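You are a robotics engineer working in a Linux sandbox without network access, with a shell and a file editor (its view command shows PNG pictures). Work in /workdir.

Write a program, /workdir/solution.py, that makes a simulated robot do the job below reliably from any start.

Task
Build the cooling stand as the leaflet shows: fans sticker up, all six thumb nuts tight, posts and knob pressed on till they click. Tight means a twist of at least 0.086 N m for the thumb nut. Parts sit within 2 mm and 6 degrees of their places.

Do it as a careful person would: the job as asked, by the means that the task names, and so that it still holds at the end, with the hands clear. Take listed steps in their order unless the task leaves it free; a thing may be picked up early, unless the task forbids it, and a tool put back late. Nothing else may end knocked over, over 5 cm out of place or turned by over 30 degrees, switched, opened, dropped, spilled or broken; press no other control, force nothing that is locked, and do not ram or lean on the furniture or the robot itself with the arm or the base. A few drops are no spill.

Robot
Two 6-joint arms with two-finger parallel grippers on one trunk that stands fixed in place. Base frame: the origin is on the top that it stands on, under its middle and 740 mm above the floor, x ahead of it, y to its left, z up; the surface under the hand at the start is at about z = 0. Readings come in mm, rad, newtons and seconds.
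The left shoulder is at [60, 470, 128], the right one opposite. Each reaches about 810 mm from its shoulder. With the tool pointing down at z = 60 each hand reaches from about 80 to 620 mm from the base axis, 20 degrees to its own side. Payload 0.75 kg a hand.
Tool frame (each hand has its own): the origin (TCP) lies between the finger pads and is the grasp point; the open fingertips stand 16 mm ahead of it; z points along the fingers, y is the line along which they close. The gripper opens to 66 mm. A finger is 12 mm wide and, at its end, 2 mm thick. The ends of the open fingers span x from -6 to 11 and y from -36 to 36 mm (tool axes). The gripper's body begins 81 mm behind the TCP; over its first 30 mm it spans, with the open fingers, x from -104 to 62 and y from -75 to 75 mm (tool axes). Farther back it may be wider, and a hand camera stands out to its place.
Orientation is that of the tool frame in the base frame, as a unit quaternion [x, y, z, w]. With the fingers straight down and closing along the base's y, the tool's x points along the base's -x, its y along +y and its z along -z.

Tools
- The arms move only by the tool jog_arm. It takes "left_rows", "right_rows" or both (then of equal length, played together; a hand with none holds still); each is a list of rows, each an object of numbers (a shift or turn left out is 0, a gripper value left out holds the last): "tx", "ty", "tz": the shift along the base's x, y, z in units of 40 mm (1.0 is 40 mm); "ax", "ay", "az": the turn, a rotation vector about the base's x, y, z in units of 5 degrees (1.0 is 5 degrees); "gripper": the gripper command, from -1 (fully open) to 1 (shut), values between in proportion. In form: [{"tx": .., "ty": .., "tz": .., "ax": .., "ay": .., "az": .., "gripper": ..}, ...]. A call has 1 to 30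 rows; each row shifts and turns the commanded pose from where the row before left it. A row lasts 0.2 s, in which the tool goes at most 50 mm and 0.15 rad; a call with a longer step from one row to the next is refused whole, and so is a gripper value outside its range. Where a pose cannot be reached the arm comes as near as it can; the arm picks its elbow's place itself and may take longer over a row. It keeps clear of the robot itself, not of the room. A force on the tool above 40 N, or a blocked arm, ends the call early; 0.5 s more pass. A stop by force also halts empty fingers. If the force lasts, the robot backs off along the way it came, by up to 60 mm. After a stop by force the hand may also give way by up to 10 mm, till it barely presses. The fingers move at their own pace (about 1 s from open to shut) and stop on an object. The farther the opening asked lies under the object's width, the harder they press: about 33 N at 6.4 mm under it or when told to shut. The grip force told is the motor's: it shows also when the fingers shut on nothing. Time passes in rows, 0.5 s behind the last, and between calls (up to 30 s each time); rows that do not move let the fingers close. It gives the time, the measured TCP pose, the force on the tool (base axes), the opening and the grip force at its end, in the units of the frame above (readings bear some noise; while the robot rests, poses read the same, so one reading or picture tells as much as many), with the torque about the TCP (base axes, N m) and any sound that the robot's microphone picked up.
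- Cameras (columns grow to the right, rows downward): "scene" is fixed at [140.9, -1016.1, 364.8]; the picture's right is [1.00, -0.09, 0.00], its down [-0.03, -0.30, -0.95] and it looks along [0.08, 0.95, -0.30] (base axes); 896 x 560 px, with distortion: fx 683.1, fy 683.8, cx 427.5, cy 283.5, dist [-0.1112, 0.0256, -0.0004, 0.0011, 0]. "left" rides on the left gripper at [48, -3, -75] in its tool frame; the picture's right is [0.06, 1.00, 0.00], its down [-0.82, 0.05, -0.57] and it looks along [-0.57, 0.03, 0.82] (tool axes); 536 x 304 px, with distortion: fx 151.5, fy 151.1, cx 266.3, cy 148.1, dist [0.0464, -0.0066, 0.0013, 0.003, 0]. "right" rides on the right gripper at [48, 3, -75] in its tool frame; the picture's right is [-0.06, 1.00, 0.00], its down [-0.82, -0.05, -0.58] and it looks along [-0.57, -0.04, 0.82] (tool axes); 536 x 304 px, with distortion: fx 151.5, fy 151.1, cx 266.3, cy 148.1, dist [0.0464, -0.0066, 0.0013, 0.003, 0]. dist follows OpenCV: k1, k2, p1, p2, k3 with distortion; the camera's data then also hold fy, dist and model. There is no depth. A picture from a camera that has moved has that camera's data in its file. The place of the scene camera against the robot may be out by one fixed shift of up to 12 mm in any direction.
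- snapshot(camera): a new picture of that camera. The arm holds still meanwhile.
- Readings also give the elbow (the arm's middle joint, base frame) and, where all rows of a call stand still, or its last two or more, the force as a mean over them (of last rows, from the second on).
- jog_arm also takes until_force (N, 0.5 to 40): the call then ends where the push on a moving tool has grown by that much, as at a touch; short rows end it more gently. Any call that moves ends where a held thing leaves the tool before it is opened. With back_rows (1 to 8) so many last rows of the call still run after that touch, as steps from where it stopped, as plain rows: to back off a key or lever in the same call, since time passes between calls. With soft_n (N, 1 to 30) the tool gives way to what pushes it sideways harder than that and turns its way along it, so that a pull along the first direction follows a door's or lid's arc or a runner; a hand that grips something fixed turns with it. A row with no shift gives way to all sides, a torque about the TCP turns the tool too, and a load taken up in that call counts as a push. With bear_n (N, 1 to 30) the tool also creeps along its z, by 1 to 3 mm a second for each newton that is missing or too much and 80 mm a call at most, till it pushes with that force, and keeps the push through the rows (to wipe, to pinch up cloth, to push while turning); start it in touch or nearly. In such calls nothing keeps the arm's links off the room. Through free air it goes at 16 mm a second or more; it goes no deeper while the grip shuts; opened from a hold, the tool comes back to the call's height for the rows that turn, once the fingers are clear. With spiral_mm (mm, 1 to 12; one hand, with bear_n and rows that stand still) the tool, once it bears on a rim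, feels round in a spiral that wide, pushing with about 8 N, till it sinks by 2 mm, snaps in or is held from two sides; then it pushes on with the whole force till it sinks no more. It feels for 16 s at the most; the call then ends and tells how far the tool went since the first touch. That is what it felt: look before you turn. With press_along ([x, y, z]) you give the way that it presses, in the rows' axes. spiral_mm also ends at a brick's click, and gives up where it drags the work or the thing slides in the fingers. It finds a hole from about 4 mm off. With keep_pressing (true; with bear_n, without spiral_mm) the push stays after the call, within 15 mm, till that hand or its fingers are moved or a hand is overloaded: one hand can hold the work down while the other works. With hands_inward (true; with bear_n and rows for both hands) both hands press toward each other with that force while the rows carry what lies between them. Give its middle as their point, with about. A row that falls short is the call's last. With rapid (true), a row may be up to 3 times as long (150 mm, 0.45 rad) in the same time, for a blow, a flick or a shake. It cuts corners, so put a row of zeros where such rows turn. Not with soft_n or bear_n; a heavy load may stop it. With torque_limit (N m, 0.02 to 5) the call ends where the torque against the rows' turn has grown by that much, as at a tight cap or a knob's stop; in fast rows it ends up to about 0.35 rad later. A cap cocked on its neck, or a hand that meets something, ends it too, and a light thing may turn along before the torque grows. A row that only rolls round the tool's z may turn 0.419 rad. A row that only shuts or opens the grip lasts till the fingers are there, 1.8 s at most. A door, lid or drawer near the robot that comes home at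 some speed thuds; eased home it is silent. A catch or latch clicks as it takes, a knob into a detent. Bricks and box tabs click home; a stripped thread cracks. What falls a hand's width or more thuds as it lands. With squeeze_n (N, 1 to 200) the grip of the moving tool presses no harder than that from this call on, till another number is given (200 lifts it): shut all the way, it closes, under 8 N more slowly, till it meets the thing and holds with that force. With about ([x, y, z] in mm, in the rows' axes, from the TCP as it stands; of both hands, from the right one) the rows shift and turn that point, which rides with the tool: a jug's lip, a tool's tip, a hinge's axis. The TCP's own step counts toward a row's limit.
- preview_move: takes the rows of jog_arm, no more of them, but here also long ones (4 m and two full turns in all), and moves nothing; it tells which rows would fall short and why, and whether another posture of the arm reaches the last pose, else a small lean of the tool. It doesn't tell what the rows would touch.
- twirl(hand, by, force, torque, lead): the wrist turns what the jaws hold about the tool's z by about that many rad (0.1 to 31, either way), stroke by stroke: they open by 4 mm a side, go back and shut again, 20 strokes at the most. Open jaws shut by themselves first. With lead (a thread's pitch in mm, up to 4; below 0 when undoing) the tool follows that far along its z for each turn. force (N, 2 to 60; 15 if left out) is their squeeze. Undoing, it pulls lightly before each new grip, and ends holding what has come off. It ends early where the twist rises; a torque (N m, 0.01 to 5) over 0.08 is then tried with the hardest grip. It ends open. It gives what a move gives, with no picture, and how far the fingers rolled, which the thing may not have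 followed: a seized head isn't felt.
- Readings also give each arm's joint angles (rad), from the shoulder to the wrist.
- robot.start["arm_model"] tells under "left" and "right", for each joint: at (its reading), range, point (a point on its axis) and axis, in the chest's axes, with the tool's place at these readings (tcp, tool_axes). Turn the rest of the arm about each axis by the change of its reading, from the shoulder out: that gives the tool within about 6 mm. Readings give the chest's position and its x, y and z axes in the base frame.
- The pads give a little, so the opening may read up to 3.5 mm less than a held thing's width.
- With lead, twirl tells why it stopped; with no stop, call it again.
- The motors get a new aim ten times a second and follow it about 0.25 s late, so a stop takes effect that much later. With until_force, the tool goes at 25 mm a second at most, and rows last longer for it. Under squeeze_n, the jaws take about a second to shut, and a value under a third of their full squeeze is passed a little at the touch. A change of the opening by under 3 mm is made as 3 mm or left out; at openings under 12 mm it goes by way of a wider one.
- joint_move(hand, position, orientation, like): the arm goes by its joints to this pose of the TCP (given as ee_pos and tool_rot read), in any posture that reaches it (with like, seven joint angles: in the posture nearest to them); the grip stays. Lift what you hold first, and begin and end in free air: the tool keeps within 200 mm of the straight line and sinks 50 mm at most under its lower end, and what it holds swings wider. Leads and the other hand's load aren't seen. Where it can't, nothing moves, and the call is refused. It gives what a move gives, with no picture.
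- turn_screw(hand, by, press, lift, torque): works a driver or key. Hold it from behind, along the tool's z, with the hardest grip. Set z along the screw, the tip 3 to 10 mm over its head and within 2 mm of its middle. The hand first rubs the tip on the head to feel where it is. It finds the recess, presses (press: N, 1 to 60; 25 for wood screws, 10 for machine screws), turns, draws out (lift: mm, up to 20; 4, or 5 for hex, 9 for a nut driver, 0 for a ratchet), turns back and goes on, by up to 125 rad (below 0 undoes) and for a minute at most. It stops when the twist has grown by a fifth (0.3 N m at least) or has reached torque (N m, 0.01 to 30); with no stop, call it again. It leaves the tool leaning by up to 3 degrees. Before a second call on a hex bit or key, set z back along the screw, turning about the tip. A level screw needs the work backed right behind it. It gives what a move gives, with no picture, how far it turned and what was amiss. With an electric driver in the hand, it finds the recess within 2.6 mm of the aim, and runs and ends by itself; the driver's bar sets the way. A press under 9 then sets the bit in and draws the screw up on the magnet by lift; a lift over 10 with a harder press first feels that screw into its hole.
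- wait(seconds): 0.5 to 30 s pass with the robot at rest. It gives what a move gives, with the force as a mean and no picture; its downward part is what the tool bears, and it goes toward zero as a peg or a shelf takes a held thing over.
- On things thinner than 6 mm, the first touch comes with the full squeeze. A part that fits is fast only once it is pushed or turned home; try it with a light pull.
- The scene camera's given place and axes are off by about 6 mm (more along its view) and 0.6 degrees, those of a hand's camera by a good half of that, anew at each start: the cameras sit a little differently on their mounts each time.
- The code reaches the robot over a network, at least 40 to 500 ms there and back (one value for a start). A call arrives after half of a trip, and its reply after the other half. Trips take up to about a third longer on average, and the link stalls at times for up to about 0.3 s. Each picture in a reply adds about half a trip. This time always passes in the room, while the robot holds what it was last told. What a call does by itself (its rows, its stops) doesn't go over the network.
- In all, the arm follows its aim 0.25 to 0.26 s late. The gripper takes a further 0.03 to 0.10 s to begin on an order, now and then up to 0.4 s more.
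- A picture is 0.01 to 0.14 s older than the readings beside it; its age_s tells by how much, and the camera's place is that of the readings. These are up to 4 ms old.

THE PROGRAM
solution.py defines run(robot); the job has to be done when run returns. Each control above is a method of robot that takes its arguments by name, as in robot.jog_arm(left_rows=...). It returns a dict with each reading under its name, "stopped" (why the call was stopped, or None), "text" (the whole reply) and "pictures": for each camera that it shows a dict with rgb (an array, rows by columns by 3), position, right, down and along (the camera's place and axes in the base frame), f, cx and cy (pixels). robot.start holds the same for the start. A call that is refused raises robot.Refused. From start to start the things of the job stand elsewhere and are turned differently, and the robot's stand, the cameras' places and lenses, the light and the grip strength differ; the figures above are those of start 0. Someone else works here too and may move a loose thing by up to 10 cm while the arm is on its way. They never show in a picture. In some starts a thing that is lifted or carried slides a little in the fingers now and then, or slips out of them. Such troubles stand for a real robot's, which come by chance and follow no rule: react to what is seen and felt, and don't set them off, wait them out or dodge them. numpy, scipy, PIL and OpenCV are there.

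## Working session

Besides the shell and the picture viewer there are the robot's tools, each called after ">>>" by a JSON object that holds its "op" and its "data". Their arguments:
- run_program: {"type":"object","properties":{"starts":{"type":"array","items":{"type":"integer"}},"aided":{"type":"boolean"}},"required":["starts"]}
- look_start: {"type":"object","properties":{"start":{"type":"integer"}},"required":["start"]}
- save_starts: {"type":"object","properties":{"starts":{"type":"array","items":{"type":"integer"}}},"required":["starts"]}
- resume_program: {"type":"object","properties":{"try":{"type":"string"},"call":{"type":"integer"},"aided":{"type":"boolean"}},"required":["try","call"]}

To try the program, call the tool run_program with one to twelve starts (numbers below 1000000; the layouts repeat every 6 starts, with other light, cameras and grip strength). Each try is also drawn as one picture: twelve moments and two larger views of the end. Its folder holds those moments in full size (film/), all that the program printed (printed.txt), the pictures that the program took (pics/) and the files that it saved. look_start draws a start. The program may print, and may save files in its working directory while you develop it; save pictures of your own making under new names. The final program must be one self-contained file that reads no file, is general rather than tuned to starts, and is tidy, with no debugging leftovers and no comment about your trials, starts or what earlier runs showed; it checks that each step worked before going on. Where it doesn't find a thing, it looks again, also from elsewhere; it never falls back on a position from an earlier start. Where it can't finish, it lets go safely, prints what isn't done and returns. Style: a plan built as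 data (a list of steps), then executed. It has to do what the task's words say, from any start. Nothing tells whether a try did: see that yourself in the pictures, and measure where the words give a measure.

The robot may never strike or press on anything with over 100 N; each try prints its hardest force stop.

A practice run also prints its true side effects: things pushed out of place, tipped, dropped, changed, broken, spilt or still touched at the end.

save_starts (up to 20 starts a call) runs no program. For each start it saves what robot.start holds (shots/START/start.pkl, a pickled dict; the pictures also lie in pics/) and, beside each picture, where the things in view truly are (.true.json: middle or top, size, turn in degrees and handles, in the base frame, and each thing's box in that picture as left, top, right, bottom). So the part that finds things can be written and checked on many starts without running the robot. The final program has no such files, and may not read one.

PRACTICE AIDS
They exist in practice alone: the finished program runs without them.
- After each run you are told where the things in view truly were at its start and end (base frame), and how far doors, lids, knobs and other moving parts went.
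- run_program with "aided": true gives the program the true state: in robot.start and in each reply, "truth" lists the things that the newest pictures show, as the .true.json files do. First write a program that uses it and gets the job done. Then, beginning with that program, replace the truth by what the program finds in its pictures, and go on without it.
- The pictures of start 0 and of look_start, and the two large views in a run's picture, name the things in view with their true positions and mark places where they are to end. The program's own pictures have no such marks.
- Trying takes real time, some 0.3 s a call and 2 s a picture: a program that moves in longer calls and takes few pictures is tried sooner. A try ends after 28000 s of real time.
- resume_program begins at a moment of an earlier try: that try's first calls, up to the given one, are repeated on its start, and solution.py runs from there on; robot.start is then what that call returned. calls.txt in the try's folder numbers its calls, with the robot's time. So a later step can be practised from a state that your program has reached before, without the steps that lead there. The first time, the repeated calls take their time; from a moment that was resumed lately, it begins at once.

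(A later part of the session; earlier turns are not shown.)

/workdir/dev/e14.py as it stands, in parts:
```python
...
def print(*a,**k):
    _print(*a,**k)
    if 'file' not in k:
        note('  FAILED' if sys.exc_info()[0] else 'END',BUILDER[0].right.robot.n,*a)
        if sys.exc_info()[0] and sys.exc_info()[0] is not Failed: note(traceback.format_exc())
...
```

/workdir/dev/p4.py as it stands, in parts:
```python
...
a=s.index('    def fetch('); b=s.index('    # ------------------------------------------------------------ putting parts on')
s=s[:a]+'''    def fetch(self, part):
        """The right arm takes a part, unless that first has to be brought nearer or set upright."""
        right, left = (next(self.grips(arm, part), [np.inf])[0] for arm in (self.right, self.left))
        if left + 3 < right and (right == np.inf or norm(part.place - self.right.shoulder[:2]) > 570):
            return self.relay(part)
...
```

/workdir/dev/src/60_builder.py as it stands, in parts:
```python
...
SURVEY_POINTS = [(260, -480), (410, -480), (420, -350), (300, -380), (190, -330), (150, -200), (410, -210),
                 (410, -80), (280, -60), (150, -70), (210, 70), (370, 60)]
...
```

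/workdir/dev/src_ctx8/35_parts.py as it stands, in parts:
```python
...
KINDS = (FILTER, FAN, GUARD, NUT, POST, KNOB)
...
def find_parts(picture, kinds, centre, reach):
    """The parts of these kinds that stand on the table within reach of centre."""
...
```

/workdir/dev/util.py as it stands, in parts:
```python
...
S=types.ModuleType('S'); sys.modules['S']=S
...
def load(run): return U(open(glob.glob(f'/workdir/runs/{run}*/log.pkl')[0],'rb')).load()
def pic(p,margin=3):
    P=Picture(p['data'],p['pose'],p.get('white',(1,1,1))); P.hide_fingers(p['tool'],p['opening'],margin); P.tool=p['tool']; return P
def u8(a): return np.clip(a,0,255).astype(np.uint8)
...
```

>>> {"op": "run_program", "data": {"starts": [76,77,78,79,80,81,82,83,84,85,86,87]}}

```text
start 76: the program ran to its end; ended at 2817 s after 1475 calls; force stops 0; side effects: none; picture: runs/035_start76/film.png
truly, at the start (base frame, mm): cooling stand base middle [248.0, -216.0, 31.0], turned -105.0 degrees; dust filter middle [151.0, 81.0, 4.0], turned -91.0 degrees; white fan middle [202.0, -13.0, 8.0], turned -84.0 degrees; finger guard middle [222.0, -420.0, 11.0], turned -94.0 degrees; dust filter middle [297.0, 93.0, 4.0], turned -77.0 degrees; white fan middle [279.0, 3.0, 8.0], turned -103.0 degrees; finger guard middle [304.0, -425.0, 11.0], turned -94.0 degrees; dust filter middle [435.0, 99.0, 4.0], turned -89.0 degrees; white fan middle [412.0, 1.0, 8.0], turned -78.0 degrees; finger guard middle [386.0, -431.0, 11.0], turned -94.0 degrees; thumb nut middle [434.0, -220.0, 6.0], turned 65.0 degrees; thumb nut middle [386.0, -138.0, 6.0], turned 104.0 degrees; thumb nut middle [388.0, -203.0, 6.0], turned 91.0 degrees; thumb nut middle [422.0, -281.0, 6.0], turned 82.0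 degrees; thumb nut middle [386.0, -289.0, 6.0], turned 92.0 degrees; thumb nut middle [419.0, -331.0, 6.0], turned 111.0 degrees
truly, at the end (base frame, mm): cooling stand base middle [245.0, -218.0, 31.0], turned -106.0 degrees; dust filter middle [279.0, -149.0, 32.0], turned -106.0 degrees; white fan middle [259.0, -222.0, 43.0], turned -106.0 degrees; finger guard middle [240.0, -294.0, 52.0], turned -16.0 degrees; dust filter middle [259.0, -222.0, 32.0], turned -16.0 degrees; white fan middle [279.0, -150.0, 43.0], turned -15.0 degrees; finger guard middle [279.0, -150.0, 52.0], turned -16.0 degrees; dust filter middle [239.0, -295.0, 32.0], turned -16.0 degrees; white fan middle [239.0, -295.0, 43.0], turned 74.0 degrees; finger guard middle [259.0, -222.0, 52.0], turned -16.0 degrees; thumb nut middle [266.0, -125.0, 60.0], turned 57.0 degrees; thumb nut middle [225.0, -270.0, 60.0], turned 97.0 degrees; thumb nut middle [253.0, -319.0, 60.0], turned 74.0 degrees; thumb nut middle [245.0, -198.0, 60.0], turned 32.0 degrees; thumb nut middle [273.0, -247.0, 60.0], turned 69.0 degrees; thumb nut middle [293.0, -175.0, 60.0], turned 98.0 degrees
post 1: the post does not go over its pin
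The cooling stand is built.

start 77: the program ran to its end; ended at 2875 s after 1550 calls; force stops 0; side effects: none; picture: runs/035_start77/film.png
truly, at the start (base frame, mm): cooling stand base middle [224.0, -209.0, 31.0], turned -68.0 degrees; dust filter middle [226.0, 123.0, 4.0], turned -82.0 degrees; finger guard middle [261.0, -418.0, 11.0], turned -90.0 degrees; dust filter middle [296.0, 97.0, 4.0], turned -87.0 degrees; white fan middle [313.0, -8.0, 8.0], turned -90.0 degrees; finger guard middle [343.0, -418.0, 11.0], turned -90.0 degrees; dust filter middle [382.0, 123.0, 4.0], turned -77.0 degrees; white fan middle [429.0, 4.0, 8.0], turned -90.0 degrees; finger guard middle [425.0, -418.0, 11.0], turned -90.0 degrees; thumb nut middle [400.0, -47.0, 6.0], turned 59.0 degrees; thumb nut middle [425.0, -213.0, 6.0], turned 72.0 degrees; thumb nut middle [377.0, -118.0, 6.0], turned 103.0 degrees; thumb nut middle [371.0, -240.0, 6.0], turned 125.0 degrees; thumb nut middle [402.0, -284.0, 6.0], turned 84.0 degrees; thumb nut middle [427.0, -353.0, 6.0], turned 55.0 degrees; rest post middle [199.0, -472.0, 24.0], turned 115.0 degrees
truly, at the end (base frame, mm): cooling stand base middle [221.0, -212.0, 31.0], turned -68.0 degrees; dust filter middle [235.0, -206.0, 32.0], turned -158.0 degrees; white fan middle [206.0, -137.0, 43.0], turned -158.0 degrees; finger guard middle [235.0, -206.0, 52.0], turned -68.0 degrees; dust filter middle [207.0, -137.0, 32.0], turned 112.0 degrees; white fan middle [235.0, -207.0, 43.0], turned -158.0 degrees; finger guard middle [207.0, -137.0, 52.0], turned -68.0 degrees; dust filter middle [263.0, -276.0, 32.0], turned 112.0 degrees; white fan middle [264.0, -276.0, 43.0], turned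 -68.0 degrees; finger guard middle [263.0, -276.0, 52.0], turned -68.0 degrees; thumb nut middle [181.0, -126.0, 60.0], turned 56.0 degrees; thumb nut middle [209.0, -195.0, 60.0], turned 69.0 degrees; thumb nut middle [237.0, -265.0, 60.0], turned 60.0 degrees; thumb nut middle [233.0, -148.0, 60.0], turned 99.0 degrees; thumb nut middle [261.0, -217.0, 60.0], turned 90.0 degrees; thumb nut middle [289.0, -287.0, 60.0], turned 9.0 degrees
dust filter 3: the dust filter is not where it was
The cooling stand is built.

start 78: the program ran to its end; ended at 2869 s after 1512 calls; force stops 0; side effects: none; picture: runs/035_start78/film.png
truly, at the start (base frame, mm): cooling stand base middle [274.0, -206.0, 31.0], turned -85.0 degrees; dust filter middle [198.0, 60.0, 4.0], turned -81.0 degrees; white fan middle [104.0, -21.0, 8.0], turned -71.0 degrees; finger guard middle [268.0, -420.0, 11.0], turned -84.0 degrees; dust filter middle [309.0, 107.0, 4.0], turned -69.0 degrees; white fan middle [280.0, 4.0, 8.0], turned -89.0 degrees; finger guard middle [349.0, -411.0, 11.0], turned -84.0 degrees; dust filter middle [406.0, 96.0, 4.0], turned -80.0 degrees; white fan middle [421.0, -31.0, 8.0], turned -92.0 degrees; finger guard middle [431.0, -402.0, 11.0], turned -84.0 degrees; thumb nut middle [419.0, -179.0, 6.0], turned 127.0 degrees; thumb nut middle [399.0, -93.0, 6.0], turned 96.0 degrees; thumb nut middle [384.0, -168.0, 6.0], turned 99.0 degrees; thumb nut middle [405.0, -246.0, 6.0], turned 80.0 degrees; thumb nut middle [447.0, -247.0, 6.0], turned 80.0 degrees; thumb nut middle [422.0, -313.0, 6.0], turned 66.0 degrees
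truly, at the end (base frame, mm): cooling stand base middle [273.0, -205.0, 31.0], turned -85.0 degrees; dust filter middle [281.0, -129.0, 32.0], turned -175.0 degrees; white fan middle [294.0, -278.0, 43.0], turned -85.0 degrees; finger guard middle [288.0, -204.0, 52.0], turned -85.0 degrees; dust filter middle [288.0, -204.0, 32.0], turned -175.0 degrees; white fan middle [281.0, -129.0, 43.0], turned -85.0 degrees; finger guard middle [281.0, -129.0, 52.0], turned 5.0 degrees; dust filter middle [295.0, -279.0, 32.0], turned 95.0 degrees; white fan middle [288.0, -204.0, 43.0], turned -175.0 degrees; finger guard middle [294.0, -279.0, 52.0], turned -85.0 degrees; thumb nut middle [273.0, -260.0, 60.0], turned 104.0 degrees; thumb nut middle [267.0, -185.0, 60.0], turned 90.0 degrees; thumb nut middle [310.0, -222.0, 60.0], turned 139.0 degrees; thumb nut middle [260.0, -111.0, 60.0], turned 56.0 degrees; thumb nut middle [316.0, -296.0, 60.0], turned -61.0 degrees; thumb nut middle [303.0, -147.0, 60.0], turned 58.0 degrees
dust filter 2: the dust filter is not where it was
The cooling stand is built.

start 79: the program ran to its end; ended at 3518 s after 1638 calls; force stops 0; side effects: none; picture: runs/035_start79/film.png
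truly, at the start (base frame, mm): cooling stand base middle [258.0, -204.0, 31.0], turned -87.0 degrees; dust filter middle [95.0, -29.0, 4.0], turned -55.0 degrees; white fan middle [179.0, -5.0, 8.0], turned -99.0 degrees; finger guard middle [269.0, -416.0, 11.0], turned -96.0 degrees; dust filter middle [212.0, 108.0, 4.0], turned -75.0 degrees; white fan middle [256.0, -3.0, 8.0], turned -76.0 degrees; finger guard middle [351.0, -425.0, 11.0], turned -96.0 degrees; dust filter middle [308.0, 114.0, 4.0], turned -89.0 degrees; white fan middle [414.0, -20.0, 8.0], turned -74.0 degrees; finger guard middle [432.0, -434.0, 11.0], turned -96.0 degrees; thumb nut middle [312.0, 1.0, 6.0], turned 90.0 degrees; thumb nut middle [434.0, -184.0, 6.0], turned 111.0 degrees; thumb nut middle [367.0, -115.0, 6.0], turned 115.0 degrees; thumb nut middle [431.0, -243.0, 6.0], turned 63.0 degrees; thumb nut middle [377.0, -239.0, 6.0], turned 102.0 degrees; thumb nut middle [393.0, -282.0, 6.0], turned 78.0 degrees
truly, at the end (base frame, mm): cooling stand base middle [257.0, -204.0, 31.0], turned -86.0 degrees; dust filter middle [266.0, -129.0, 32.0], turned 4.0 degrees; white fan middle [271.0, -203.0, 43.0], turned -86.0 degrees; finger guard middle [266.0, -129.0, 52.0], turned 4.0 degrees; dust filter middle [271.0, -203.0, 32.0], turned -86.0 degrees; white fan middle [277.0, -278.0, 43.0], turned -176.0 degrees; finger guard middle [272.0, -203.0, 52.0], turned 4.0 degrees; dust filter middle [276.0, -278.0, 32.0], turned -176.0 degrees; white fan middle [267.0, -128.0, 43.0], turned 4.0 degrees; finger guard middle [277.0, -278.0, 52.0], turned -86.0 degrees; thumb nut middle [245.0, -109.0, 60.0], turned 38.0 degrees; thumb nut middle [298.0, -296.0, 60.0],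 turned 46.0 degrees; thumb nut middle [256.0, -259.0, 60.0], turned 127.0 degrees; thumb nut middle [288.0, -147.0, 60.0], turned 54.0 degrees; thumb nut middle [250.0, -184.0, 60.0], turned 87.0 degrees; thumb nut middle [293.0, -221.0, 60.0], turned 119.0 degrees
The cooling stand is built.

start 80: the program ran to its end; ended at 7805 s after 2971 calls; force stops 3, the hardest at 40 N; side effects: none; picture: runs/035_start80/film.png
truly, at the start (base frame, mm): cooling stand base middle [224.0, -214.0, 31.0], turned -114.0 degrees; dust filter middle [226.0, 117.0, 4.0], turned -113.0 degrees; white fan middle [169.0, -1.0, 8.0], turned -70.0 degrees; finger guard middle [251.0, -436.0, 11.0], turned -89.0 degrees; dust filter middle [306.0, 90.0, 4.0], turned -90.0 degrees; white fan middle [280.0, -3.0, 8.0], turned -110.0 degrees; finger guard middle [333.0, -435.0, 11.0], turned -89.0 degrees; dust filter middle [398.0, 94.0, 4.0], turned -67.0 degrees; white fan middle [402.0, 0.0, 8.0], turned -80.0 degrees; finger guard middle [415.0, -433.0, 11.0], turned -89.0 degrees; thumb nut middle [435.0, -149.0, 6.0], turned 110.0 degrees; thumb nut middle [452.0, -238.0, 6.0], turned 88.0 degrees; thumb nut middle [390.0, -130.0, 6.0], turned 100.0 degrees; thumb nut middle [406.0, -192.0, 6.0], turned 102.0 degrees; thumb nut middle [403.0, -256.0, 6.0], turned 105.0 degrees; thumb nut middle [409.0, -315.0, 6.0], turned 128.0 degrees
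truly, at the end (base frame, mm): cooling stand base middle [224.0, -214.0, 31.0], turned -114.0 degrees; dust filter middle [268.0, -152.0, 32.0], turned 156.0 degrees; white fan middle [169.0, -1.0, 8.0], turned -70.0 degrees; finger guard middle [251.0, -436.0, 11.0], turned -89.0 degrees; dust filter middle [237.0, -220.0, 32.0], turned 156.0 degrees; white fan middle [280.0, -3.0, 8.0], turned -110.0 degrees; finger guard middle [333.0, -435.0, 11.0], turned -89.0 degrees; dust filter middle [489.0, 95.0, 4.0], turned -69.0 degrees; white fan middle [402.0, 0.0, 8.0], turned -80.0 degrees; finger guard middle [415.0, -433.0, 11.0], turned -89.0 degrees; thumb nut middle [435.0, -149.0, 6.0], turned 110.0 degrees; thumb nut middle [452.0, -238.0, 6.0], turned 88.0 degrees; thumb nut middle [390.0, -130.0, 6.0], turned 100.0 degrees; thumb nut middle [406.0, -192.0, 6.0], turned 102.0 degrees; thumb nut middle [403.0, -256.0, 6.0], turned 105.0 degrees; thumb nut middle [409.0, -315.0, 6.0], turned 128.0 degrees
dust filter 3: the dust filter is not where it was
dust filter 3: the right arm stopped: stopped in row 23 (right hand): the force on the tool passed its limit at 40 N (the readings are from after the stop) (hand on the robot's body); the commanded pose is now the measured one
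dust filter 3: no dust filter is in sight
dust filter 3: the dust filter is not where it was
dust filter 3: the right arm stopped: stopped in row 22 (right hand): the force on the tool passed its limit at 40 N (the readings are from after the stop) (hand on the robot's body); the commanded pose is now the measured one
dust filter 3: the right arm stopped: stopped in row 23 (right hand): the force on the tool passed its limit at 40 N (the readings are from after the stop) (hand on the robot's body); the commanded pose is now the measured one
dust filter 3: the right arm stopped: out of reach
dust filter 3: the dust filter is not where it was
dust filter 3: the dust filter is not where it was
dust filter 3: no dust filter is in sight
Not done: dust filter 3, fan 1, fan 2, fan 3, finger guard 1, finger guard 2, finger guard 3, thumb nut 1, thumb nut 2, thumb nut 3, thumb nut 4, thumb nut 5, thumb nut 6, post 1, post 2, post 3, post 4, knob 1

start 81: the program ran to its end; ended at 2867 s after 1307 calls; force stops 0; side effects: none; picture: runs/035_start81/film.png
truly, at the start (base frame, mm): cooling stand base middle [241.0, -199.0, 31.0], turned -90.0 degrees; dust filter middle [115.0, -49.0, 4.0], turned -105.0 degrees; white fan middle [110.0, -134.0, 8.0], turned -82.0 degrees; finger guard middle [179.0, -389.0, 11.0], turned -95.0 degrees; dust filter middle [203.0, 118.0, 4.0], turned -91.0 degrees; white fan middle [275.0, 5.0, 8.0], turned -96.0 degrees; finger guard middle [260.0, -395.0, 11.0], turned -95.0 degrees; dust filter middle [472.0, 73.0, 4.0], turned -76.0 degrees; white fan middle [387.0, -6.0, 8.0], turned -94.0 degrees; finger guard middle [342.0, -402.0, 11.0], turned -95.0 degrees; thumb nut middle [403.0, -89.0, 6.0],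 turned 92.0 degrees; thumb nut middle [345.0, -140.0, 6.0], turned 78.0 degrees; thumb nut middle [352.0, -187.0, 6.0], turned 97.0 degrees; thumb nut middle [347.0, -268.0, 6.0], turned 122.0 degrees; thumb nut middle [415.0, -300.0, 6.0], turned 104.0 degrees; thumb nut middle [395.0, -208.0, 6.0], turned 99.0 degrees
truly, at the end (base frame, mm): cooling stand base middle [238.0, -200.0, 31.0], turned -89.0 degrees; dust filter middle [252.0, -125.0, 32.0], turned 1.0 degrees; white fan middle [254.0, -200.0, 43.0], turned -89.0 degrees; finger guard middle [254.0, -275.0, 52.0], turned -89.0 degrees; dust filter middle [254.0, -200.0, 32.0], turned -179.0 degrees; white fan middle [252.0, -125.0, 43.0], turned -89.0 degrees; finger guard middle [253.0, -200.0, 52.0], turned 1.0 degrees; dust filter middle [254.0, -275.0, 32.0], turned 91.0 degrees; white fan middle [254.0, -275.0, 43.0], turned -179.0 degrees; finger guard middle [252.0, -125.0, 52.0], turned 1.0 degrees; thumb nut middle [233.0, -180.0, 60.0], turned 77.0 degrees; thumb nut middle [234.0, -255.0, 60.0], turned 108.0 degrees; thumb nut middle [275.0, -295.0, 60.0], turned 30.0 degrees; thumb nut middle [274.0, -220.0, 60.0], turned 143.0 degrees; thumb nut middle [273.0, -145.0, 60.0], turned 99.0 degrees; thumb nut middle [232.0, -105.0, 60.0], turned 73.0 degrees
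The cooling stand is built.

start 82: the program ran to its end; ended at 2801 s after 1526 calls; force stops 0; side effects: none; picture: runs/035_start82/film.png
truly, at the start (base frame, mm): cooling stand base middle [248.0, -216.0, 31.0], turned -105.0 degrees; dust filter middle [151.0, 81.0, 4.0], turned -91.0 degrees; white fan middle [202.0, -13.0, 8.0], turned -84.0 degrees; finger guard middle [222.0, -420.0, 11.0], turned -94.0 degrees; dust filter middle [297.0, 93.0, 4.0], turned -77.0 degrees; white fan middle [279.0, 3.0, 8.0], turned -103.0 degrees; finger guard middle [304.0, -425.0, 11.0], turned -94.0 degrees; dust filter middle [435.0, 99.0, 4.0], turned -89.0 degrees; white fan middle [412.0, 1.0, 8.0], turned -78.0 degrees; finger guard middle [386.0, -431.0, 11.0], turned -94.0 degrees; thumb nut middle [434.0, -220.0, 6.0], turned 65.0 degrees; thumb nut middle [386.0, -138.0, 6.0], turned 104.0 degrees; thumb nut middle [388.0, -203.0, 6.0], turned 91.0 degrees; thumb nut middle [422.0, -281.0, 6.0], turned 82.0 degrees; thumb nut middle [386.0, -289.0, 6.0], turned 92.0 degrees; thumb nut middle [419.0, -331.0, 6.0], turned 111.0 degrees
truly, at the end (base frame, mm): cooling stand base middle [236.0, -223.0, 31.0], turned -104.0 degrees; dust filter middle [268.0, -154.0, 32.0], turned -104.0 degrees; white fan middle [250.0, -226.0, 43.0], turned -104.0 degrees; finger guard middle [233.0, -299.0, 52.0], turned -14.0 degrees; dust filter middle [251.0, -227.0, 32.0], turned -14.0 degrees; white fan middle [269.0, -153.0, 43.0], turned -14.0 degrees; finger guard middle [268.0, -153.0, 52.0], turned -14.0 degrees; dust filter middle [232.0, -299.0, 32.0], turned -104.0 degrees; white fan middle [233.0, -299.0, 43.0], turned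 -14.0 degrees; finger guard middle [250.0, -226.0, 52.0], turned -14.0 degrees; thumb nut middle [283.0, -178.0, 60.0], turned 51.0 degrees; thumb nut middle [218.0, -275.0, 60.0], turned 93.0 degrees; thumb nut middle [247.0, -323.0, 60.0], turned 19.0 degrees; thumb nut middle [236.0, -202.0, 60.0], turned 28.0 degrees; thumb nut middle [254.0, -129.0, 60.0], turned 94.0 degrees; thumb nut middle [265.0, -250.0, 60.0], turned 88.0 degrees
The cooling stand is built.

start 83: the program ran to its end; ended at 2637 s after 1429 calls; force stops 0; side effects: none; picture: runs/035_start83/film.png
truly, at the start (base frame, mm): cooling stand base middle [224.0, -209.0, 31.0], turned -68.0 degrees; dust filter middle [226.0, 123.0, 4.0], turned -82.0 degrees; white fan middle [145.0, 2.0, 8.0], turned -95.0 degrees; finger guard middle [261.0, -418.0, 11.0], turned -90.0 degrees; dust filter middle [296.0, 97.0, 4.0], turned -87.0 degrees; white fan middle [313.0, -8.0, 8.0], turned -90.0 degrees; finger guard middle [343.0, -418.0, 11.0], turned -90.0 degrees; dust filter middle [382.0, 123.0, 4.0], turned -77.0 degrees; white fan middle [429.0, 4.0, 8.0], turned -90.0 degrees; finger guard middle [425.0, -418.0, 11.0], turned -90.0 degrees; thumb nut middle [400.0, -47.0, 6.0], turned 59.0 degrees; thumb nut middle [425.0, -213.0, 6.0], turned 72.0 degrees; thumb nut middle [377.0, -118.0, 6.0], turned 103.0 degrees; thumb nut middle [371.0, -240.0, 6.0], turned 125.0 degrees; thumb nut middle [402.0, -284.0, 6.0], turned 84.0 degrees; thumb nut middle [426.0, -353.0, 6.0], turned 55.0 degrees
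truly, at the end (base frame, mm): cooling stand base middle [221.0, -212.0, 31.0], turned -69.0 degrees; dust filter middle [236.0, -206.0, 32.0], turned -159.0 degrees; white fan middle [235.0, -206.0, 43.0], turned -159.0 degrees; finger guard middle [263.0, -277.0, 52.0], turned -69.0 degrees; dust filter middle [208.0, -137.0, 32.0], turned -159.0 degrees; white fan middle [208.0, -136.0, 43.0], turned -159.0 degrees; finger guard middle [208.0, -136.0, 52.0], turned -69.0 degrees; dust filter middle [262.0, -276.0, 32.0], turned 111.0 degrees; white fan middle [263.0, -275.0, 43.0], turned -69.0 degrees; finger guard middle [235.0, -207.0, 52.0], turned -69.0 degrees; thumb nut middle [261.0, -217.0, 60.0], turned 64.0 degrees; thumb nut middle [234.0, -148.0, 60.0], turned 95.0 degrees; thumb nut middle [209.0, -195.0, 60.0], turned 94.0 degrees; thumb nut middle [182.0, -125.0, 60.0], turned 138.0 degrees; thumb nut middle [237.0, -265.0, 60.0], turned 121.0 degrees; thumb nut middle [289.0, -287.0, 60.0], turned 20.0 degrees
thumb nut 2: the thumb nut does not go over its pin
The cooling stand is built.

start 84: the program ran to its end; ended at 2742 s after 1408 calls; force stops 0; side effects: none; picture: runs/035_start84/film.png
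truly, at the start (base frame, mm): cooling stand base middle [274.0, -206.0, 31.0], turned -85.0 degrees; dust filter middle [198.0, 60.0, 4.0], turned -81.0 degrees; white fan middle [104.0, -21.0, 8.0], turned -71.0 degrees; finger guard middle [268.0, -420.0, 11.0], turned -84.0 degrees; dust filter middle [309.0, 107.0, 4.0], turned -69.0 degrees; white fan middle [280.0, 4.0, 8.0], turned -89.0 degrees; finger guard middle [349.0, -411.0, 11.0], turned -84.0 degrees; dust filter middle [406.0, 96.0, 4.0], turned -80.0 degrees; white fan middle [421.0, -31.0, 8.0], turned -92.0 degrees; finger guard middle [431.0, -402.0, 11.0], turned -84.0 degrees; thumb nut middle [419.0, -179.0, 6.0], turned 127.0 degrees; thumb nut middle [399.0, -93.0, 6.0], turned 96.0 degrees; thumb nut middle [384.0, -168.0, 6.0], turned 99.0 degrees; thumb nut middle [405.0, -246.0, 6.0], turned 80.0 degrees; thumb nut middle [447.0, -247.0, 6.0], turned 80.0 degrees; thumb nut middle [422.0, -313.0, 6.0], turned 66.0 degrees
truly, at the end (base frame, mm): cooling stand base middle [267.0, -210.0, 31.0], turned -84.0 degrees; dust filter middle [274.0, -134.0, 32.0], turned 6.0 degrees; white fan middle [289.0, -282.0, 43.0], turned -84.0 degrees; finger guard middle [274.0, -134.0, 52.0], turned 5.0 degrees; dust filter middle [281.0, -209.0, 32.0], turned -174.0 degrees; white fan middle [274.0, -134.0, 43.0], turned -84.0 degrees; finger guard middle [281.0, -209.0, 52.0], turned -84.0 degrees; dust filter middle [289.0, -283.0, 32.0], turned -174.0 degrees; white fan middle [282.0, -208.0, 43.0], turned -174.0 degrees; finger guard middle [289.0, -283.0, 52.0], turned -85.0 degrees; thumb nut middle [267.0, -265.0, 60.0], turned 134.0 degrees; thumb nut middle [252.0, -116.0, 60.0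], turned 104.0 degrees; thumb nut middle [303.0, -226.0, 60.0], turned 146.0 degrees; thumb nut middle [296.0, -151.0, 60.0], turned 56.0 degrees; thumb nut middle [311.0, -301.0, 60.0], turned -112.0 degrees; thumb nut middle [260.0, -190.0, 60.0], turned 44.0 degrees
The cooling stand is built.

start 85: the program ran to its end; ended at 2643 s after 1368 calls; force stops 0; side effects: none; picture: runs/035_start85/film.png
truly, at the start (base frame, mm): cooling stand base middle [258.0, -204.0, 31.0], turned -87.0 degrees; dust filter middle [95.0, -29.0, 4.0], turned -55.0 degrees; white fan middle [179.0, -5.0, 8.0], turned -99.0 degrees; finger guard middle [269.0, -416.0, 11.0], turned -96.0 degrees; dust filter middle [212.0, 108.0, 4.0], turned -75.0 degrees; white fan middle [256.0, -3.0, 8.0], turned -76.0 degrees; finger guard middle [351.0, -425.0, 11.0], turned -96.0 degrees; dust filter middle [308.0, 114.0, 4.0], turned -89.0 degrees; white fan middle [414.0, -20.0, 8.0], turned -74.0 degrees; finger guard middle [432.0, -434.0, 11.0], turned -96.0 degrees; thumb nut middle [312.0, 1.0, 6.0], turned 90.0 degrees; thumb nut middle [434.0, -184.0, 6.0], turned 111.0 degrees; thumb nut middle [367.0, -115.0, 6.0], turned 115.0 degrees; thumb nut middle [431.0, -243.0, 6.0], turned 63.0 degrees; thumb nut middle [377.0, -239.0, 6.0], turned 102.0 degrees; thumb nut middle [393.0, -282.0, 6.0], turned 78.0 degrees
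truly, at the end (base frame, mm): cooling stand base middle [256.0, -205.0, 31.0], turned -86.0 degrees; dust filter middle [266.0, -129.0, 32.0], turned 94.0 degrees; white fan middle [276.0, -278.0, 43.0], turned -176.0 degrees; finger guard middle [271.0, -204.0, 52.0], turned 4.0 degrees; dust filter middle [271.0, -204.0, 32.0], turned 4.0 degrees; white fan middle [270.0, -204.0, 43.0], turned 4.0 degrees; finger guard middle [266.0, -129.0, 52.0], turned 4.0 degrees; dust filter middle [275.0, -279.0, 32.0], turned -86.0 degrees; white fan middle [266.0, -129.0, 43.0], turned 4.0 degrees; finger guard middle [275.0, -279.0, 52.0], turned -86.0 degrees; thumb nut middle [250.0, -185.0, 60.0], turned 23.0 degrees; thumb nut middle [255.0, -260.0, 60.0], turned 101.0 degrees; thumb nut middle [292.0, -222.0, 60.0], turned 114.0 degrees; thumb nut middle [297.0, -297.0, 60.0], turned -33.0 degrees; thumb nut middle [287.0, -148.0, 60.0], turned 124.0 degrees; thumb nut middle [245.0, -110.0, 60.0], turned 57.0 degrees
The cooling stand is built.

start 86: the program ran to its end; ended at 2613 s after 1371 calls; force stops 0; side effects: none; picture: runs/035_start86/film.png
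truly, at the start (base frame, mm): cooling stand base middle [224.0, -214.0, 31.0], turned -114.0 degrees; dust filter middle [226.0, 117.0, 4.0], turned -113.0 degrees; white fan middle [169.0, -1.0, 8.0], turned -70.0 degrees; finger guard middle [251.0, -436.0, 11.0], turned -89.0 degrees; dust filter middle [306.0, 90.0, 4.0], turned -90.0 degrees; white fan middle [280.0, -3.0, 8.0], turned -110.0 degrees; finger guard middle [333.0, -435.0, 11.0], turned -89.0 degrees; dust filter middle [398.0, 94.0, 4.0], turned -67.0 degrees; white fan middle [402.0, 0.0, 8.0], turned -80.0 degrees; finger guard middle [415.0, -434.0, 11.0], turned -89.0 degrees; thumb nut middle [435.0, -149.0, 6.0], turned 110.0 degrees; thumb nut middle [452.0, -238.0, 6.0], turned 88.0 degrees; thumb nut middle [390.0, -130.0, 6.0], turned 100.0 degrees; thumb nut middle [406.0, -192.0, 6.0], turned 102.0 degrees; thumb nut middle [403.0, -256.0, 6.0], turned 105.0 degrees; thumb nut middle [409.0, -315.0, 6.0], turned 128.0 degrees
truly, at the end (base frame, mm): cooling stand base middle [224.0, -215.0, 31.0], turned -114.0 degrees; dust filter middle [268.0, -152.0, 32.0], turned 66.0 degrees; white fan middle [238.0, -221.0, 43.0], turned -114.0 degrees; finger guard middle [238.0, -221.0, 52.0], turned -24.0 degrees; dust filter middle [238.0, -222.0, 32.0], turned 156.0 degrees; white fan middle [268.0, -152.0, 43.0], turned -114.0 degrees; finger guard middle [268.0, -152.0, 52.0], turned -24.0 degrees; dust filter middle [208.0, -290.0, 32.0], turned -114.0 degrees; white fan middle [207.0, -290.0, 43.0], turned -24.0 degrees; finger guard middle [207.0, -290.0, 52.0], turned -24.0 degrees; thumb nut middle [248.0, -247.0, 60.0], turned -25.0 degrees; thumb nut middle [218.0,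 -316.0, 60.0], turned -31.0 degrees; thumb nut middle [258.0, -126.0, 60.0], turned 62.0 degrees; thumb nut middle [227.0, -195.0, 60.0], turned 88.0 degrees; thumb nut middle [278.0, -179.0, 60.0], turned 56.0 degrees; thumb nut middle [197.0, -263.0, 60.0], turned 124.0 degrees
The cooling stand is built.

start 87: the program ran to its end; ended at 2930 s after 1428 calls; force stops 0; side effects: none; picture: runs/035_start87/film.png
truly, at the start (base frame, mm): cooling stand base middle [241.0, -199.0, 31.0], turned -90.0 degrees; dust filter middle [115.0, -49.0, 4.0], turned -105.0 degrees; white fan middle [110.0, -134.0, 8.0], turned -82.0 degrees; finger guard middle [179.0, -389.0, 11.0], turned -95.0 degrees; dust filter middle [203.0, 118.0, 4.0], turned -91.0 degrees; white fan middle [275.0, 5.0, 8.0], turned -96.0 degrees; finger guard middle [260.0, -395.0, 11.0], turned -95.0 degrees; dust filter middle [472.0, 73.0, 4.0], turned -76.0 degrees; white fan middle [387.0, -6.0, 8.0], turned -94.0 degrees; finger guard middle [342.0, -402.0, 11.0], turned -95.0 degrees; thumb nut middle [403.0, -89.0, 6.0], turned 92.0 degrees; thumb nut middle [345.0, -140.0, 6.0], turned 78.0 degrees; thumb nut middle [352.0, -187.0, 6.0], turned 97.0 degrees; thumb nut middle [347.0, -268.0, 6.0], turned 122.0 degrees; thumb nut middle [415.0, -300.0, 6.0], turned 104.0 degrees; thumb nut middle [395.0, -208.0, 6.0], turned 99.0 degrees
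truly, at the end (base frame, mm): cooling stand base middle [238.0, -202.0, 31.0], turned -91.0 degrees; dust filter middle [254.0, -128.0, 32.0], turned -1.0 degrees; white fan middle [254.0, -127.0, 43.0], turned -91.0 degrees; finger guard middle [253.0, -278.0, 52.0], turned -91.0 degrees; dust filter middle [254.0, -202.0, 32.0], turned 179.0 degrees; white fan middle [254.0, -202.0, 43.0], turned -91.0 degrees; finger guard middle [253.0, -202.0, 52.0], turned -1.0 degrees; dust filter middle [253.0, -278.0, 32.0], turned 90.0 degrees; white fan middle [253.0, -277.0, 43.0], turned 179.0 degrees; finger guard middle [254.0, -127.0, 52.0], turned 0.0 degrees; thumb nut middle [234.0, -107.0, 60.0], turned 100.0 degrees; thumb nut middle [272.0, -297.0, 60.0], turned 33.0 degrees; thumb nut middle [234.0, -182.0, 60.0], turned 95.0 degrees; thumb nut middle [273.0, -222.0, 60.0], turned 107.0 degrees; thumb nut middle [233.0, -257.0, 60.0], turned 87.0 degrees; thumb nut middle [274.0, -147.0, 60.0], turned 73.0 degrees
The cooling stand is built.
```

```bash
cd /workdir/dev; f=/workdir/runs/035_start80; grep -n "^survey" $f/trace.txt | cut -c1-420; awk '/^dust filter 3/{p=1} p' $f/trace.txt | grep -v "tipped\|sought" | cut -c1-170 | head -60
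```

```text
4:survey 76 uard(264,-436) post(266,-524) post(218,-520) uard(428,-435) post(368,-519) post(311,-522)  nut(422,-317) uard(345,-436)  nut(416,-258)  nut(420,-192)  nut(465,-238)  nut(448,-150)  nut(404,-131) knob(404,-58) fan(183,-1) fan(295,-4) lter(240,117) lter(321,91) lter(414,93) fan(417,-1)
67:survey 273 uard(264,-436) post(218,-520) post(368,-519) post(311,-522)  nut(404,-131) fan(184,-1) fan(295,-4) fan(417,-1) post(266,-524) uard(428,-435)  nut(423,-317) uard(345,-436)  nut(420,-194)  nut(417,-257)  nut(465,-240)  nut(448,-150) knob(404,-58)
213:survey 686 uard(264,-436) post(218,-520) post(368,-519) post(311,-522)  nut(404,-131) fan(184,-1) fan(295,-4) fan(417,-1) post(266,-524) uard(428,-435)  nut(423,-317) uard(345,-436)  nut(420,-194)  nut(417,-257)  nut(465,-240)  nut(448,-150) knob(404,-58)
378:survey 1151 uard(264,-436) post(368,-519) post(311,-522)  nut(404,-131) fan(184,-1) fan(295,-4) fan(417,-1) post(266,-524) uard(428,-435)  nut(423,-317) uard(345,-436)  nut(420,-194)  nut(465,-240) knob(404,-58) post(218,-520)  nut(416,-257)  nut(448,-150)
385:survey 1202 uard(264,-436) post(368,-519) post(311,-522)  nut(404,-131) fan(184,-1) fan(295,-4) fan(417,-1) uard(428,-435) uard(345,-436)  nut(420,-194)  nut(465,-240) knob(404,-58) post(218,-520)  nut(416,-257)  nut(448,-150) post(266,-524)  nut(423,-316)
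531:survey 1616 uard(264,-436) post(368,-519) post(311,-522)  nut(404,-131) fan(184,-1) fan(295,-4) fan(417,-1) uard(428,-435) uard(345,-436)  nut(420,-194)  nut(465,-240) knob(404,-58) post(218,-520)  nut(416,-257)  nut(448,-150) post(266,-524)  nut(423,-316)
677:survey 2031 uard(264,-436) post(368,-519) post(311,-522)  nut(404,-131) fan(184,-1) fan(295,-4) fan(417,-1) uard(428,-435) uard(345,-436)  nut(420,-194)  nut(465,-240) knob(404,-58) post(218,-520)  nut(416,-257)  nut(448,-150) post(266,-524)  nut(423,-316)
823:survey 2444 uard(264,-436) post(368,-519) post(311,-522)  nut(404,-131) fan(184,-1) fan(295,-4) fan(417,-1) uard(345,-436)  nut(420,-194) knob(404,-58) post(218,-520)  nut(448,-150) post(266,-524) uard(428,-435)  nut(423,-316)  nut(465,-240)  nut(417,-258)
830:survey 2495 uard(264,-436) post(368,-519) post(311,-522)  nut(404,-131) fan(184,-1) fan(295,-4) fan(417,-1) uard(345,-436)  nut(420,-194) knob(404,-58) post(218,-520)  nut(448,-150) post(266,-524) uard(428,-435)  nut(423,-316)  nut(465,-240)  nut(417,-258)
837:survey 2546 uard(264,-436) post(368,-519) post(311,-522)  nut(404,-131) fan(184,-1) fan(295,-4) fan(417,-1) uard(345,-436)  nut(420,-194) knob(404,-58) post(218,-520)  nut(448,-150) post(266,-524) uard(428,-435)  nut(423,-316)  nut(465,-240)  nut(416,-257)
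dust filter 3 224 t 381.6
  grasp left dust filter [413.26  92.34   6.91] spin -20 pitch 0 x 2
   again 1.0 [413.57  92.68   6.63  -0.18   0.22 -67.09]
  grasp left dust filter [413.57  92.68   6.63] spin -20 pitch 0 x 2
   again 0.03 [413.44  91.81   6.65  -0.18   0.22 -67.46]
  FAILED 231 dust filter 3: the dust filter is not where it was
   grip 232 66.0 -> 65.9 0.0 tool [416.42  91.66  48.93]
   base again 0.87 96 [ 237.98 -214.69   28.05    0.02    0.   -113.97]
survey 273 uard(264,-436) post(218,-520) post(368,-519) post(311,-522)  nut(404,-131) fan(184,-1) fan(295,-4) fan(417,-1) post(266,-524) uard(428,-435)  nut(423,-317) uar
  FAILED 645 dust filter 3: the right arm stopped: stopped in row 23 (right hand): the force on the tool passed its limit at 40 N (the readings are from after the stop) (
   base again 0.92 96 [ 237.92 -214.73   28.02    0.01    0.01 -113.95]
survey 686 uard(264,-436) post(218,-520) post(368,-519) post(311,-522)  nut(404,-131) fan(184,-1) fan(295,-4) fan(417,-1) post(266,-524) uard(428,-435)  nut(423,-317) uar
  FAILED 1110 dust filter 3: no dust filter is in sight
   grip 1111 66.0 -> 65.9 0.1 tool [351.23  31.05 103.39]
   base again 0.84 99 [ 238.17 -214.81   28.      0.02    0.   -114.1 ]
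survey 1151 uard(264,-436) post(368,-519) post(311,-522)  nut(404,-131) fan(184,-1) fan(295,-4) fan(417,-1) post(266,-524) uard(428,-435)  nut(423,-317) uard(345,-436)  n
   entered 0.62 [ 281.44 -153.85   43.97    4.64  -22.72   64.41]
  grasp right dust filter [ 281.44 -153.85   43.97] spin 9 pitch -22 x 13
   again 0.39 [ 281.19 -153.23   43.34    4.46  -22.74   65.71]
  FAILED 1163 dust filter 3: the dust filter is not where it was
   base again 0.9 96 [ 237.76 -214.86   27.99    0.01   -0.   -114.01]
survey 1202 uard(264,-436) post(368,-519) post(311,-522)  nut(404,-131) fan(184,-1) fan(295,-4) fan(417,-1) uard(428,-435) uard(345,-436)  nut(420,-194)  nut(465,-240) kn
  FAILED 1575 dust filter 3: the right arm stopped: stopped in row 22 (right hand): the force on the tool passed its limit at 40 N (the readings are from after the stop) 
   base again 0.97 147 [ 237.8  -214.78   28.13    0.04    0.01 -113.89]
survey 1616 uard(264,-436) post(368,-519) post(311,-522)  nut(404,-131) fan(184,-1) fan(295,-4) fan(417,-1) uard(428,-435) uard(345,-436)  nut(420,-194)  nut(465,-240) kn
  FAILED 1990 dust filter 3: the right arm stopped: stopped in row 23 (right hand): the force on the tool passed its limit at 40 N (the readings are from after the stop) 
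   base again 0.93 141 [ 237.7  -214.69   28.23    0.03   -0.   -113.87]
survey 2031 uard(264,-436) post(368,-519) post(311,-522)  nut(404,-131) fan(184,-1) fan(295,-4) fan(417,-1) uard(428,-435) uard(345,-436)  nut(420,-194)  nut(465,-240) kn
  FAILED 2403 dust filter 3: the right arm stopped: out of reach
   base again 0.93 98 [ 237.97 -214.6    28.01    0.03    0.01 -114.05]
survey 2444 uard(264,-436) post(368,-519) post(311,-522)  nut(404,-131) fan(184,-1) fan(295,-4) fan(417,-1) uard(345,-436)  nut(420,-194) knob(404,-58) post(218,-520)  nu
   entered 0.61 [ 281.63 -153.64   43.15    6.38  -21.59   65.01]
  grasp right dust filter [ 281.63 -153.64   43.15] spin 10 pitch -22 x 13
   again 0.49 [ 281.39 -153.55   41.64    6.28  -21.64   65.79]
  FAILED 2456 dust filter 3: the dust filter is not where it was
   base again 0.89 102 [ 237.75 -214.95   27.98    0.01    0.01 -114.01]
survey 2495 uard(264,-436) post(368,-519) post(311,-522)  nut(404,-131) fan(184,-1) fan(295,-4) fan(417,-1) uard(345,-436)  nut(420,-194) knob(404,-58) post(218,-520)  nu
   entered 0.6 [ 281.19 -154.12   44.38    2.95  -24.1    63.81]
  grasp right dust filter [ 281.19 -154.12   44.38] spin 8 pitch -22 x 20
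   again 0.4 [ 281.16 -153.83   43.14    2.84  -24.17   64.92]
  FAILED 2507 dust filter 3: the dust filter is not where it was
   base again 0.9 97 [ 237.79 -214.69   28.13    0.02    0.01 -113.98]
survey 2546 uard(264,-436) post(368,-519) post(311,-522)  nut(404,-131) fan(184,-1) fan(295,-4) fan(417,-1) uard(345,-436)  nut(420,-194) knob(404,-58) post(218,-520)  nu
  FAILED 2967 dust filter 3: no dust filter is in sight
taking the hands away 2967 t 7794.8
   grip 2968 66.0 -> 65.9 0.0 tool [353.24  34.5  110.57]
END 2971 Not done: dust filter 3, fan 1, fan 2, fan 3, finger guard 1, finger guard 2, finger guard 3, thumb nut 1, thumb nut 2, thumb nut 3, thumb nut 4, thumb nut 5, th
```

```bash
cd /workdir/dev; cat > a84.py <<'E'
from util import *
D=load('035_start80')
for n in (645,1575,1990,2403):
    for e in D['log']:
        if n-4<=e['n']<=n:
            r=e['r']; print(e['n'],e['name'],e['where'][1:6],len(e['k'].get('right_rows',[])),r.get('right_ee_pos'),r.get('right_joint angles'),(r['text'][:150] if e['name']=='preview_move' else str(r.get('stopped'))[-90:]))
    print()
ps=[p for p in D['pics'] if 231<=p['n']<=273]
print([(p['n'],p['by']) for p in ps])
ims=[u8(pic(p).rgb) for p in (ps[0],ps[-1],ps[-2],ps[-5])]
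cv2.imwrite('/workdir/v/a.png',np.vstack([np.hstack(ims[:2]),np.hstack(ims[2:])])[...,::-1])
E
python3 a84.py | cut -c1-300
```

```text
641 jog_arm ['follow', 'move', 'travel', 'look_at', 'look_round'] 30 [29.5, -112.7, 159.6] [1.374, -0.079, 0.0, 1.993, 0.581, 1.147, -2.707] None
642 jog_arm ['follow', 'move', 'travel', 'look_at', 'look_round'] 2 [29.6, -112.5, 159.6] [1.374, -0.079, 0.0, 1.993, 0.581, 1.147, -2.709] None
643 snapshot ['look', 'look', 'look_at', 'look_round', 'seek'] 0 None None None
644 preview_move ['look_at', 'look_round', 'seek', 'find_part', 'put_on'] 3 None None every row is in reach
645 jog_arm ['follow', 'move', 'travel', 'look_at', 'look_round'] 30 [-2.8, -125.9, 167.5] [1.745, 0.01, 0.0, 1.765, 0.012, 1.401, -0.152] rom after the stop) (hand on the robot's body); the commanded pose is now the measured one

1571 jog_arm ['follow', 'move', 'travel', 'look_at', 'look_round'] 2 [31.9, -111.5, 161.8] [1.361, -0.099, 0.0, 2.018, 0.606, 1.11, -2.751] None
1572 snapshot ['look', 'look', 'look_at', 'look_round', 'seek'] 0 None None None
1573 preview_move ['look_at', 'look_round', 'seek', 'find_part', 'put_on'] 3 None None right hand would fall short: row 1 (row 1: the arm would meet the robot's body; short by 3.0 mm and 0.244 rad; another posture of the arm reaches the 
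1574 preview_move ['look_at', 'look_round', 'seek', 'find_part', 'put_on'] 3 None None every row is in reach
1575 jog_arm ['follow', 'move', 'travel', 'look_at', 'look_round'] 30 [1.4, -127.7, 167.3] [1.74, 0.016, 0.0, 1.756, 0.002, 1.424, -0.159] rom after the stop) (hand on the robot's body); the commanded pose is now the measured one

1986 snapshot ['look', 'look', 'look_at', 'look_round', 'seek'] 0 None None None
1987 preview_move ['look_at', 'look_round', 'seek', 'find_part', 'put_on'] 3 None None right hand would fall short: row 1, 2 (row 1: the arm would meet the robot's body; short by 3.0 mm and 0.279 rad; another posture of the arm reaches t
1988 preview_move ['look_at', 'look_round', 'seek', 'find_part', 'put_on'] 3 None None right hand would fall short: row 1 (row 1: the arm would meet the robot's body; short by 3.0 mm and 0.227 rad; another posture of the arm reaches the 
1989 preview_move ['look_at', 'look_round', 'seek', 'find_part', 'put_on'] 3 None None every row is in reach
1990 jog_arm ['follow', 'move', 'travel', 'look_at', 'look_round'] 30 [-1.1, -130.1, 165.1] [1.744, 0.017, 0.0, 1.763, 0.01, 1.426, -0.147] rom after the stop) (hand on the robot's body); the commanded pose is now the measured one

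2399 jog_arm ['follow', 'move', 'travel', 'look_at', 'look_round'] 30 [27.7, -112.3, 158.9] [1.381, -0.093, 0.0, 2.014, 0.59, 1.112, -2.721] None
2400 jog_arm ['follow', 'move', 'travel', 'look_at', 'look_round'] 2 [27.8, -112.1, 159.0] [1.379, -0.093, 0.0, 2.012, 0.59, 1.114, -2.723] None
2401 snapshot ['look', 'look', 'look_at', 'look_round', 'seek'] 0 None None None
2402 preview_move ['look_at', 'look_round', 'seek', 'find_part', 'put_on'] 3 None None every row is in reach
2403 jog_arm ['follow', 'move', 'travel', 'look_at', 'look_round'] 30 [6.3, -117.9, 161.9] [1.726, 0.005, 0.0, 1.789, -0.007, 1.335, -0.269] None

[(231, 'hover'), (237, 'find_base_again'), (240, 'survey'), (243, 'survey'), (246, 'survey'), (249, 'survey'), (252, 'survey'), (255, 'survey'), (258, 'survey'), (261, 'survey'), (264, 'survey'), (267, 'survey'), (270, 'survey'), (273, 'survey')]
```

View /workdir/v/a.png

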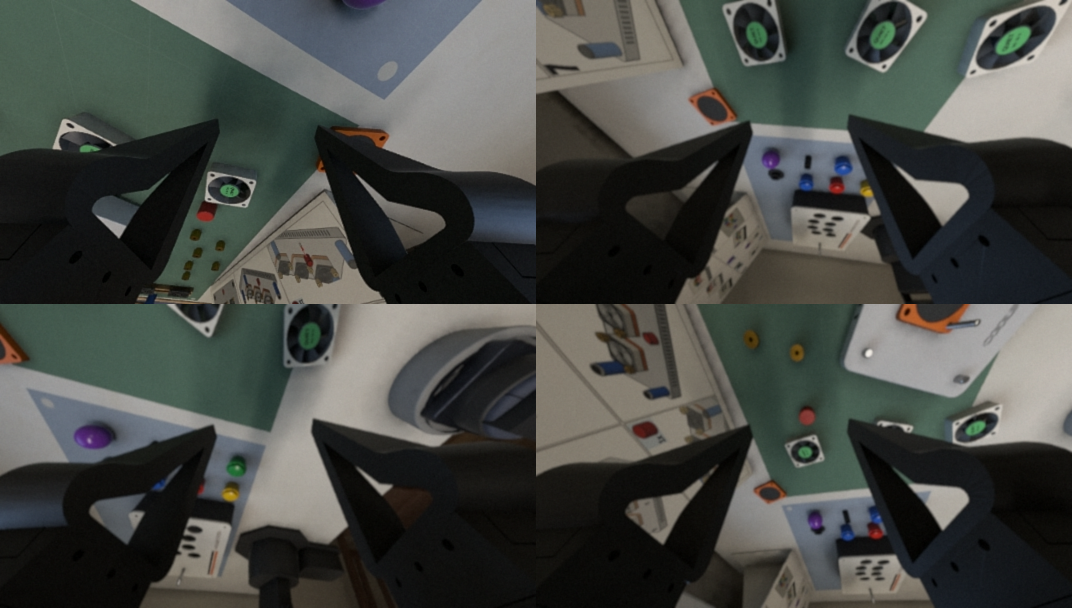

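```bash
cd /workdir/dev; cat > a85.py <<'E'
from util import *
import sys
S.WORK_AREA=((-20,620),(-600,260))
for run in sys.argv[1:]:
    D=load(run); ps=[p for p in D['pics'] if p['by']=='survey']; ps=ps[:12] if '80' not in run else ps[:48]
    out=[]
    for k,p in enumerate(ps):
        P=pic(p); place=np.array(SURVEY_POINTS[k%12])
        for part in find_parts(P,KINDS,place,220):
            x,y=part.place
            if not(50<x<500 and -555<y<175): out.append(f"{part.kind.name[-5:]}({x:.0f},{y:.0f}) {part.support:.2f} v{k}")
    print(run,len(ps),out,flush=True)
E
(python3 a85.py 035_start76 035_start77 035_start78 035_start79 035_start80 > /tmp/o1 &  python3 a85.py 035_start81 035_start82 035_start83 035_start84 035_start85 035_start86 035_start87 > /tmp/o2; wait); cat /tmp/o1 /tmp/o2; for s in 77 78; do grep -B6 -A5 "not where it was" /workdir/runs/035_start$s/trace.txt | cut -c1-330; done
```

```text
035_start76 12 ['guard(425,-593) 0.50 v0', 'post(250,196) 0.68 v11']
035_start77 12 []
035_start78 12 ['guard(431,-594) 0.41 v0']
035_start79 12 ['guard(542,-373) 0.35 v2']
035_start80 48 ['guard(564,-346) 0.36 v2', 'ilter(505,94) 0.34 v19', 'ilter(506,94) 0.56 v23', 'post(526,-310) 0.60 v30', 'ilter(504,92) 0.28 v35', 'post(357,251) 0.61 v35', 'guard(563,-347) 0.38 v38', 'ilter(505,93) 0.28 v43']
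035_start81 12 []
035_start82 12 ['guard(426,-594) 0.39 v0']
035_start83 12 []
035_start84 12 ['guard(433,-595) 0.52 v0']
035_start85 12 ['guard(543,-372) 0.38 v2']
035_start86 12 ['guard(565,-346) 0.37 v2']
035_start87 12 []
   settle 266 1.79 dz 0.55 lean [-0.    0.21 -0.09]
   grip 268 66 -> 65.8 0.1 tool [237.55  33.31  18.07]
  grasp right dust filter [235.  35.   8.] spin 41 pitch 0 x 2
   again 1.0 [236.96  33.45   6.84  -0.06  -0.03 111.48]
  grasp right dust filter [236.96  33.45   6.84] spin 41 pitch 0 x 2
   again 0.0 [236.96  33.45   6.84  -0.06  -0.03 111.48]
  FAILED 276 dust filter 3: the dust filter is not where it was
   grip 277 66.0 -> 65.8 0.0 tool [236.03  36.13  52.52]
   base again 0.94 154 [ 226.5  -212.38   28.22    0.01    0.    -68.91]
survey 317 uard(425,-423) uard(261,-421)  nut(373,-244) knob(423,-148) fan(316,-12) uard(445,89) fan(149,0) post(187,-433) post(287,-477) post(200,-475) post(406,-517)  nut(404,-289)  nut(428,-358) uard(343,-422)  nut(427,-218)  nut(405,-52)  nut(380,-123) lter(284,93) fan(434,0)
  grasp left dust filter [284.23  93.04   6.6 ] spin -6 pitch 0 x 2
   again 1.0 [284.08  92.42   6.6   -0.14  -0.02 -65.03]
   check 113 0.97 85 [ 0.06 -0.54 -0.8   0.32 -0.32  0.25]
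dust filter 2 113 t 189.6
  grasp left dust filter [297.8  117.4    6.08] spin -12 pitch 0 x 2
   again 0.97 [298.74 116.32   3.95  -0.16  -0.12 -68.42]
  grasp left dust filter [298.74 116.32   3.95] spin -12 pitch 0 x 2
   again 0.05 [298.34 115.82   4.15  -0.17  -0.13 -70.31]
  FAILED 147 dust filter 2: the dust filter is not where it was
   grip 148 66.0 -> 66.0 0.1 tool [299.46 114.42  46.95]
   base again 0.95 187 [ 268.75 -197.18   28.01    0.02    0.03  -83.46]
  grasp left dust filter [212.2  103.72   7.08] spin 0 pitch 0 x 2
   again 0.99 [212.83 104.7    4.66  -0.11   0.36 -67.26]
  grasp left dust filter [212.83 104.7    4.66] spin 0 pitch 0 x 2
```

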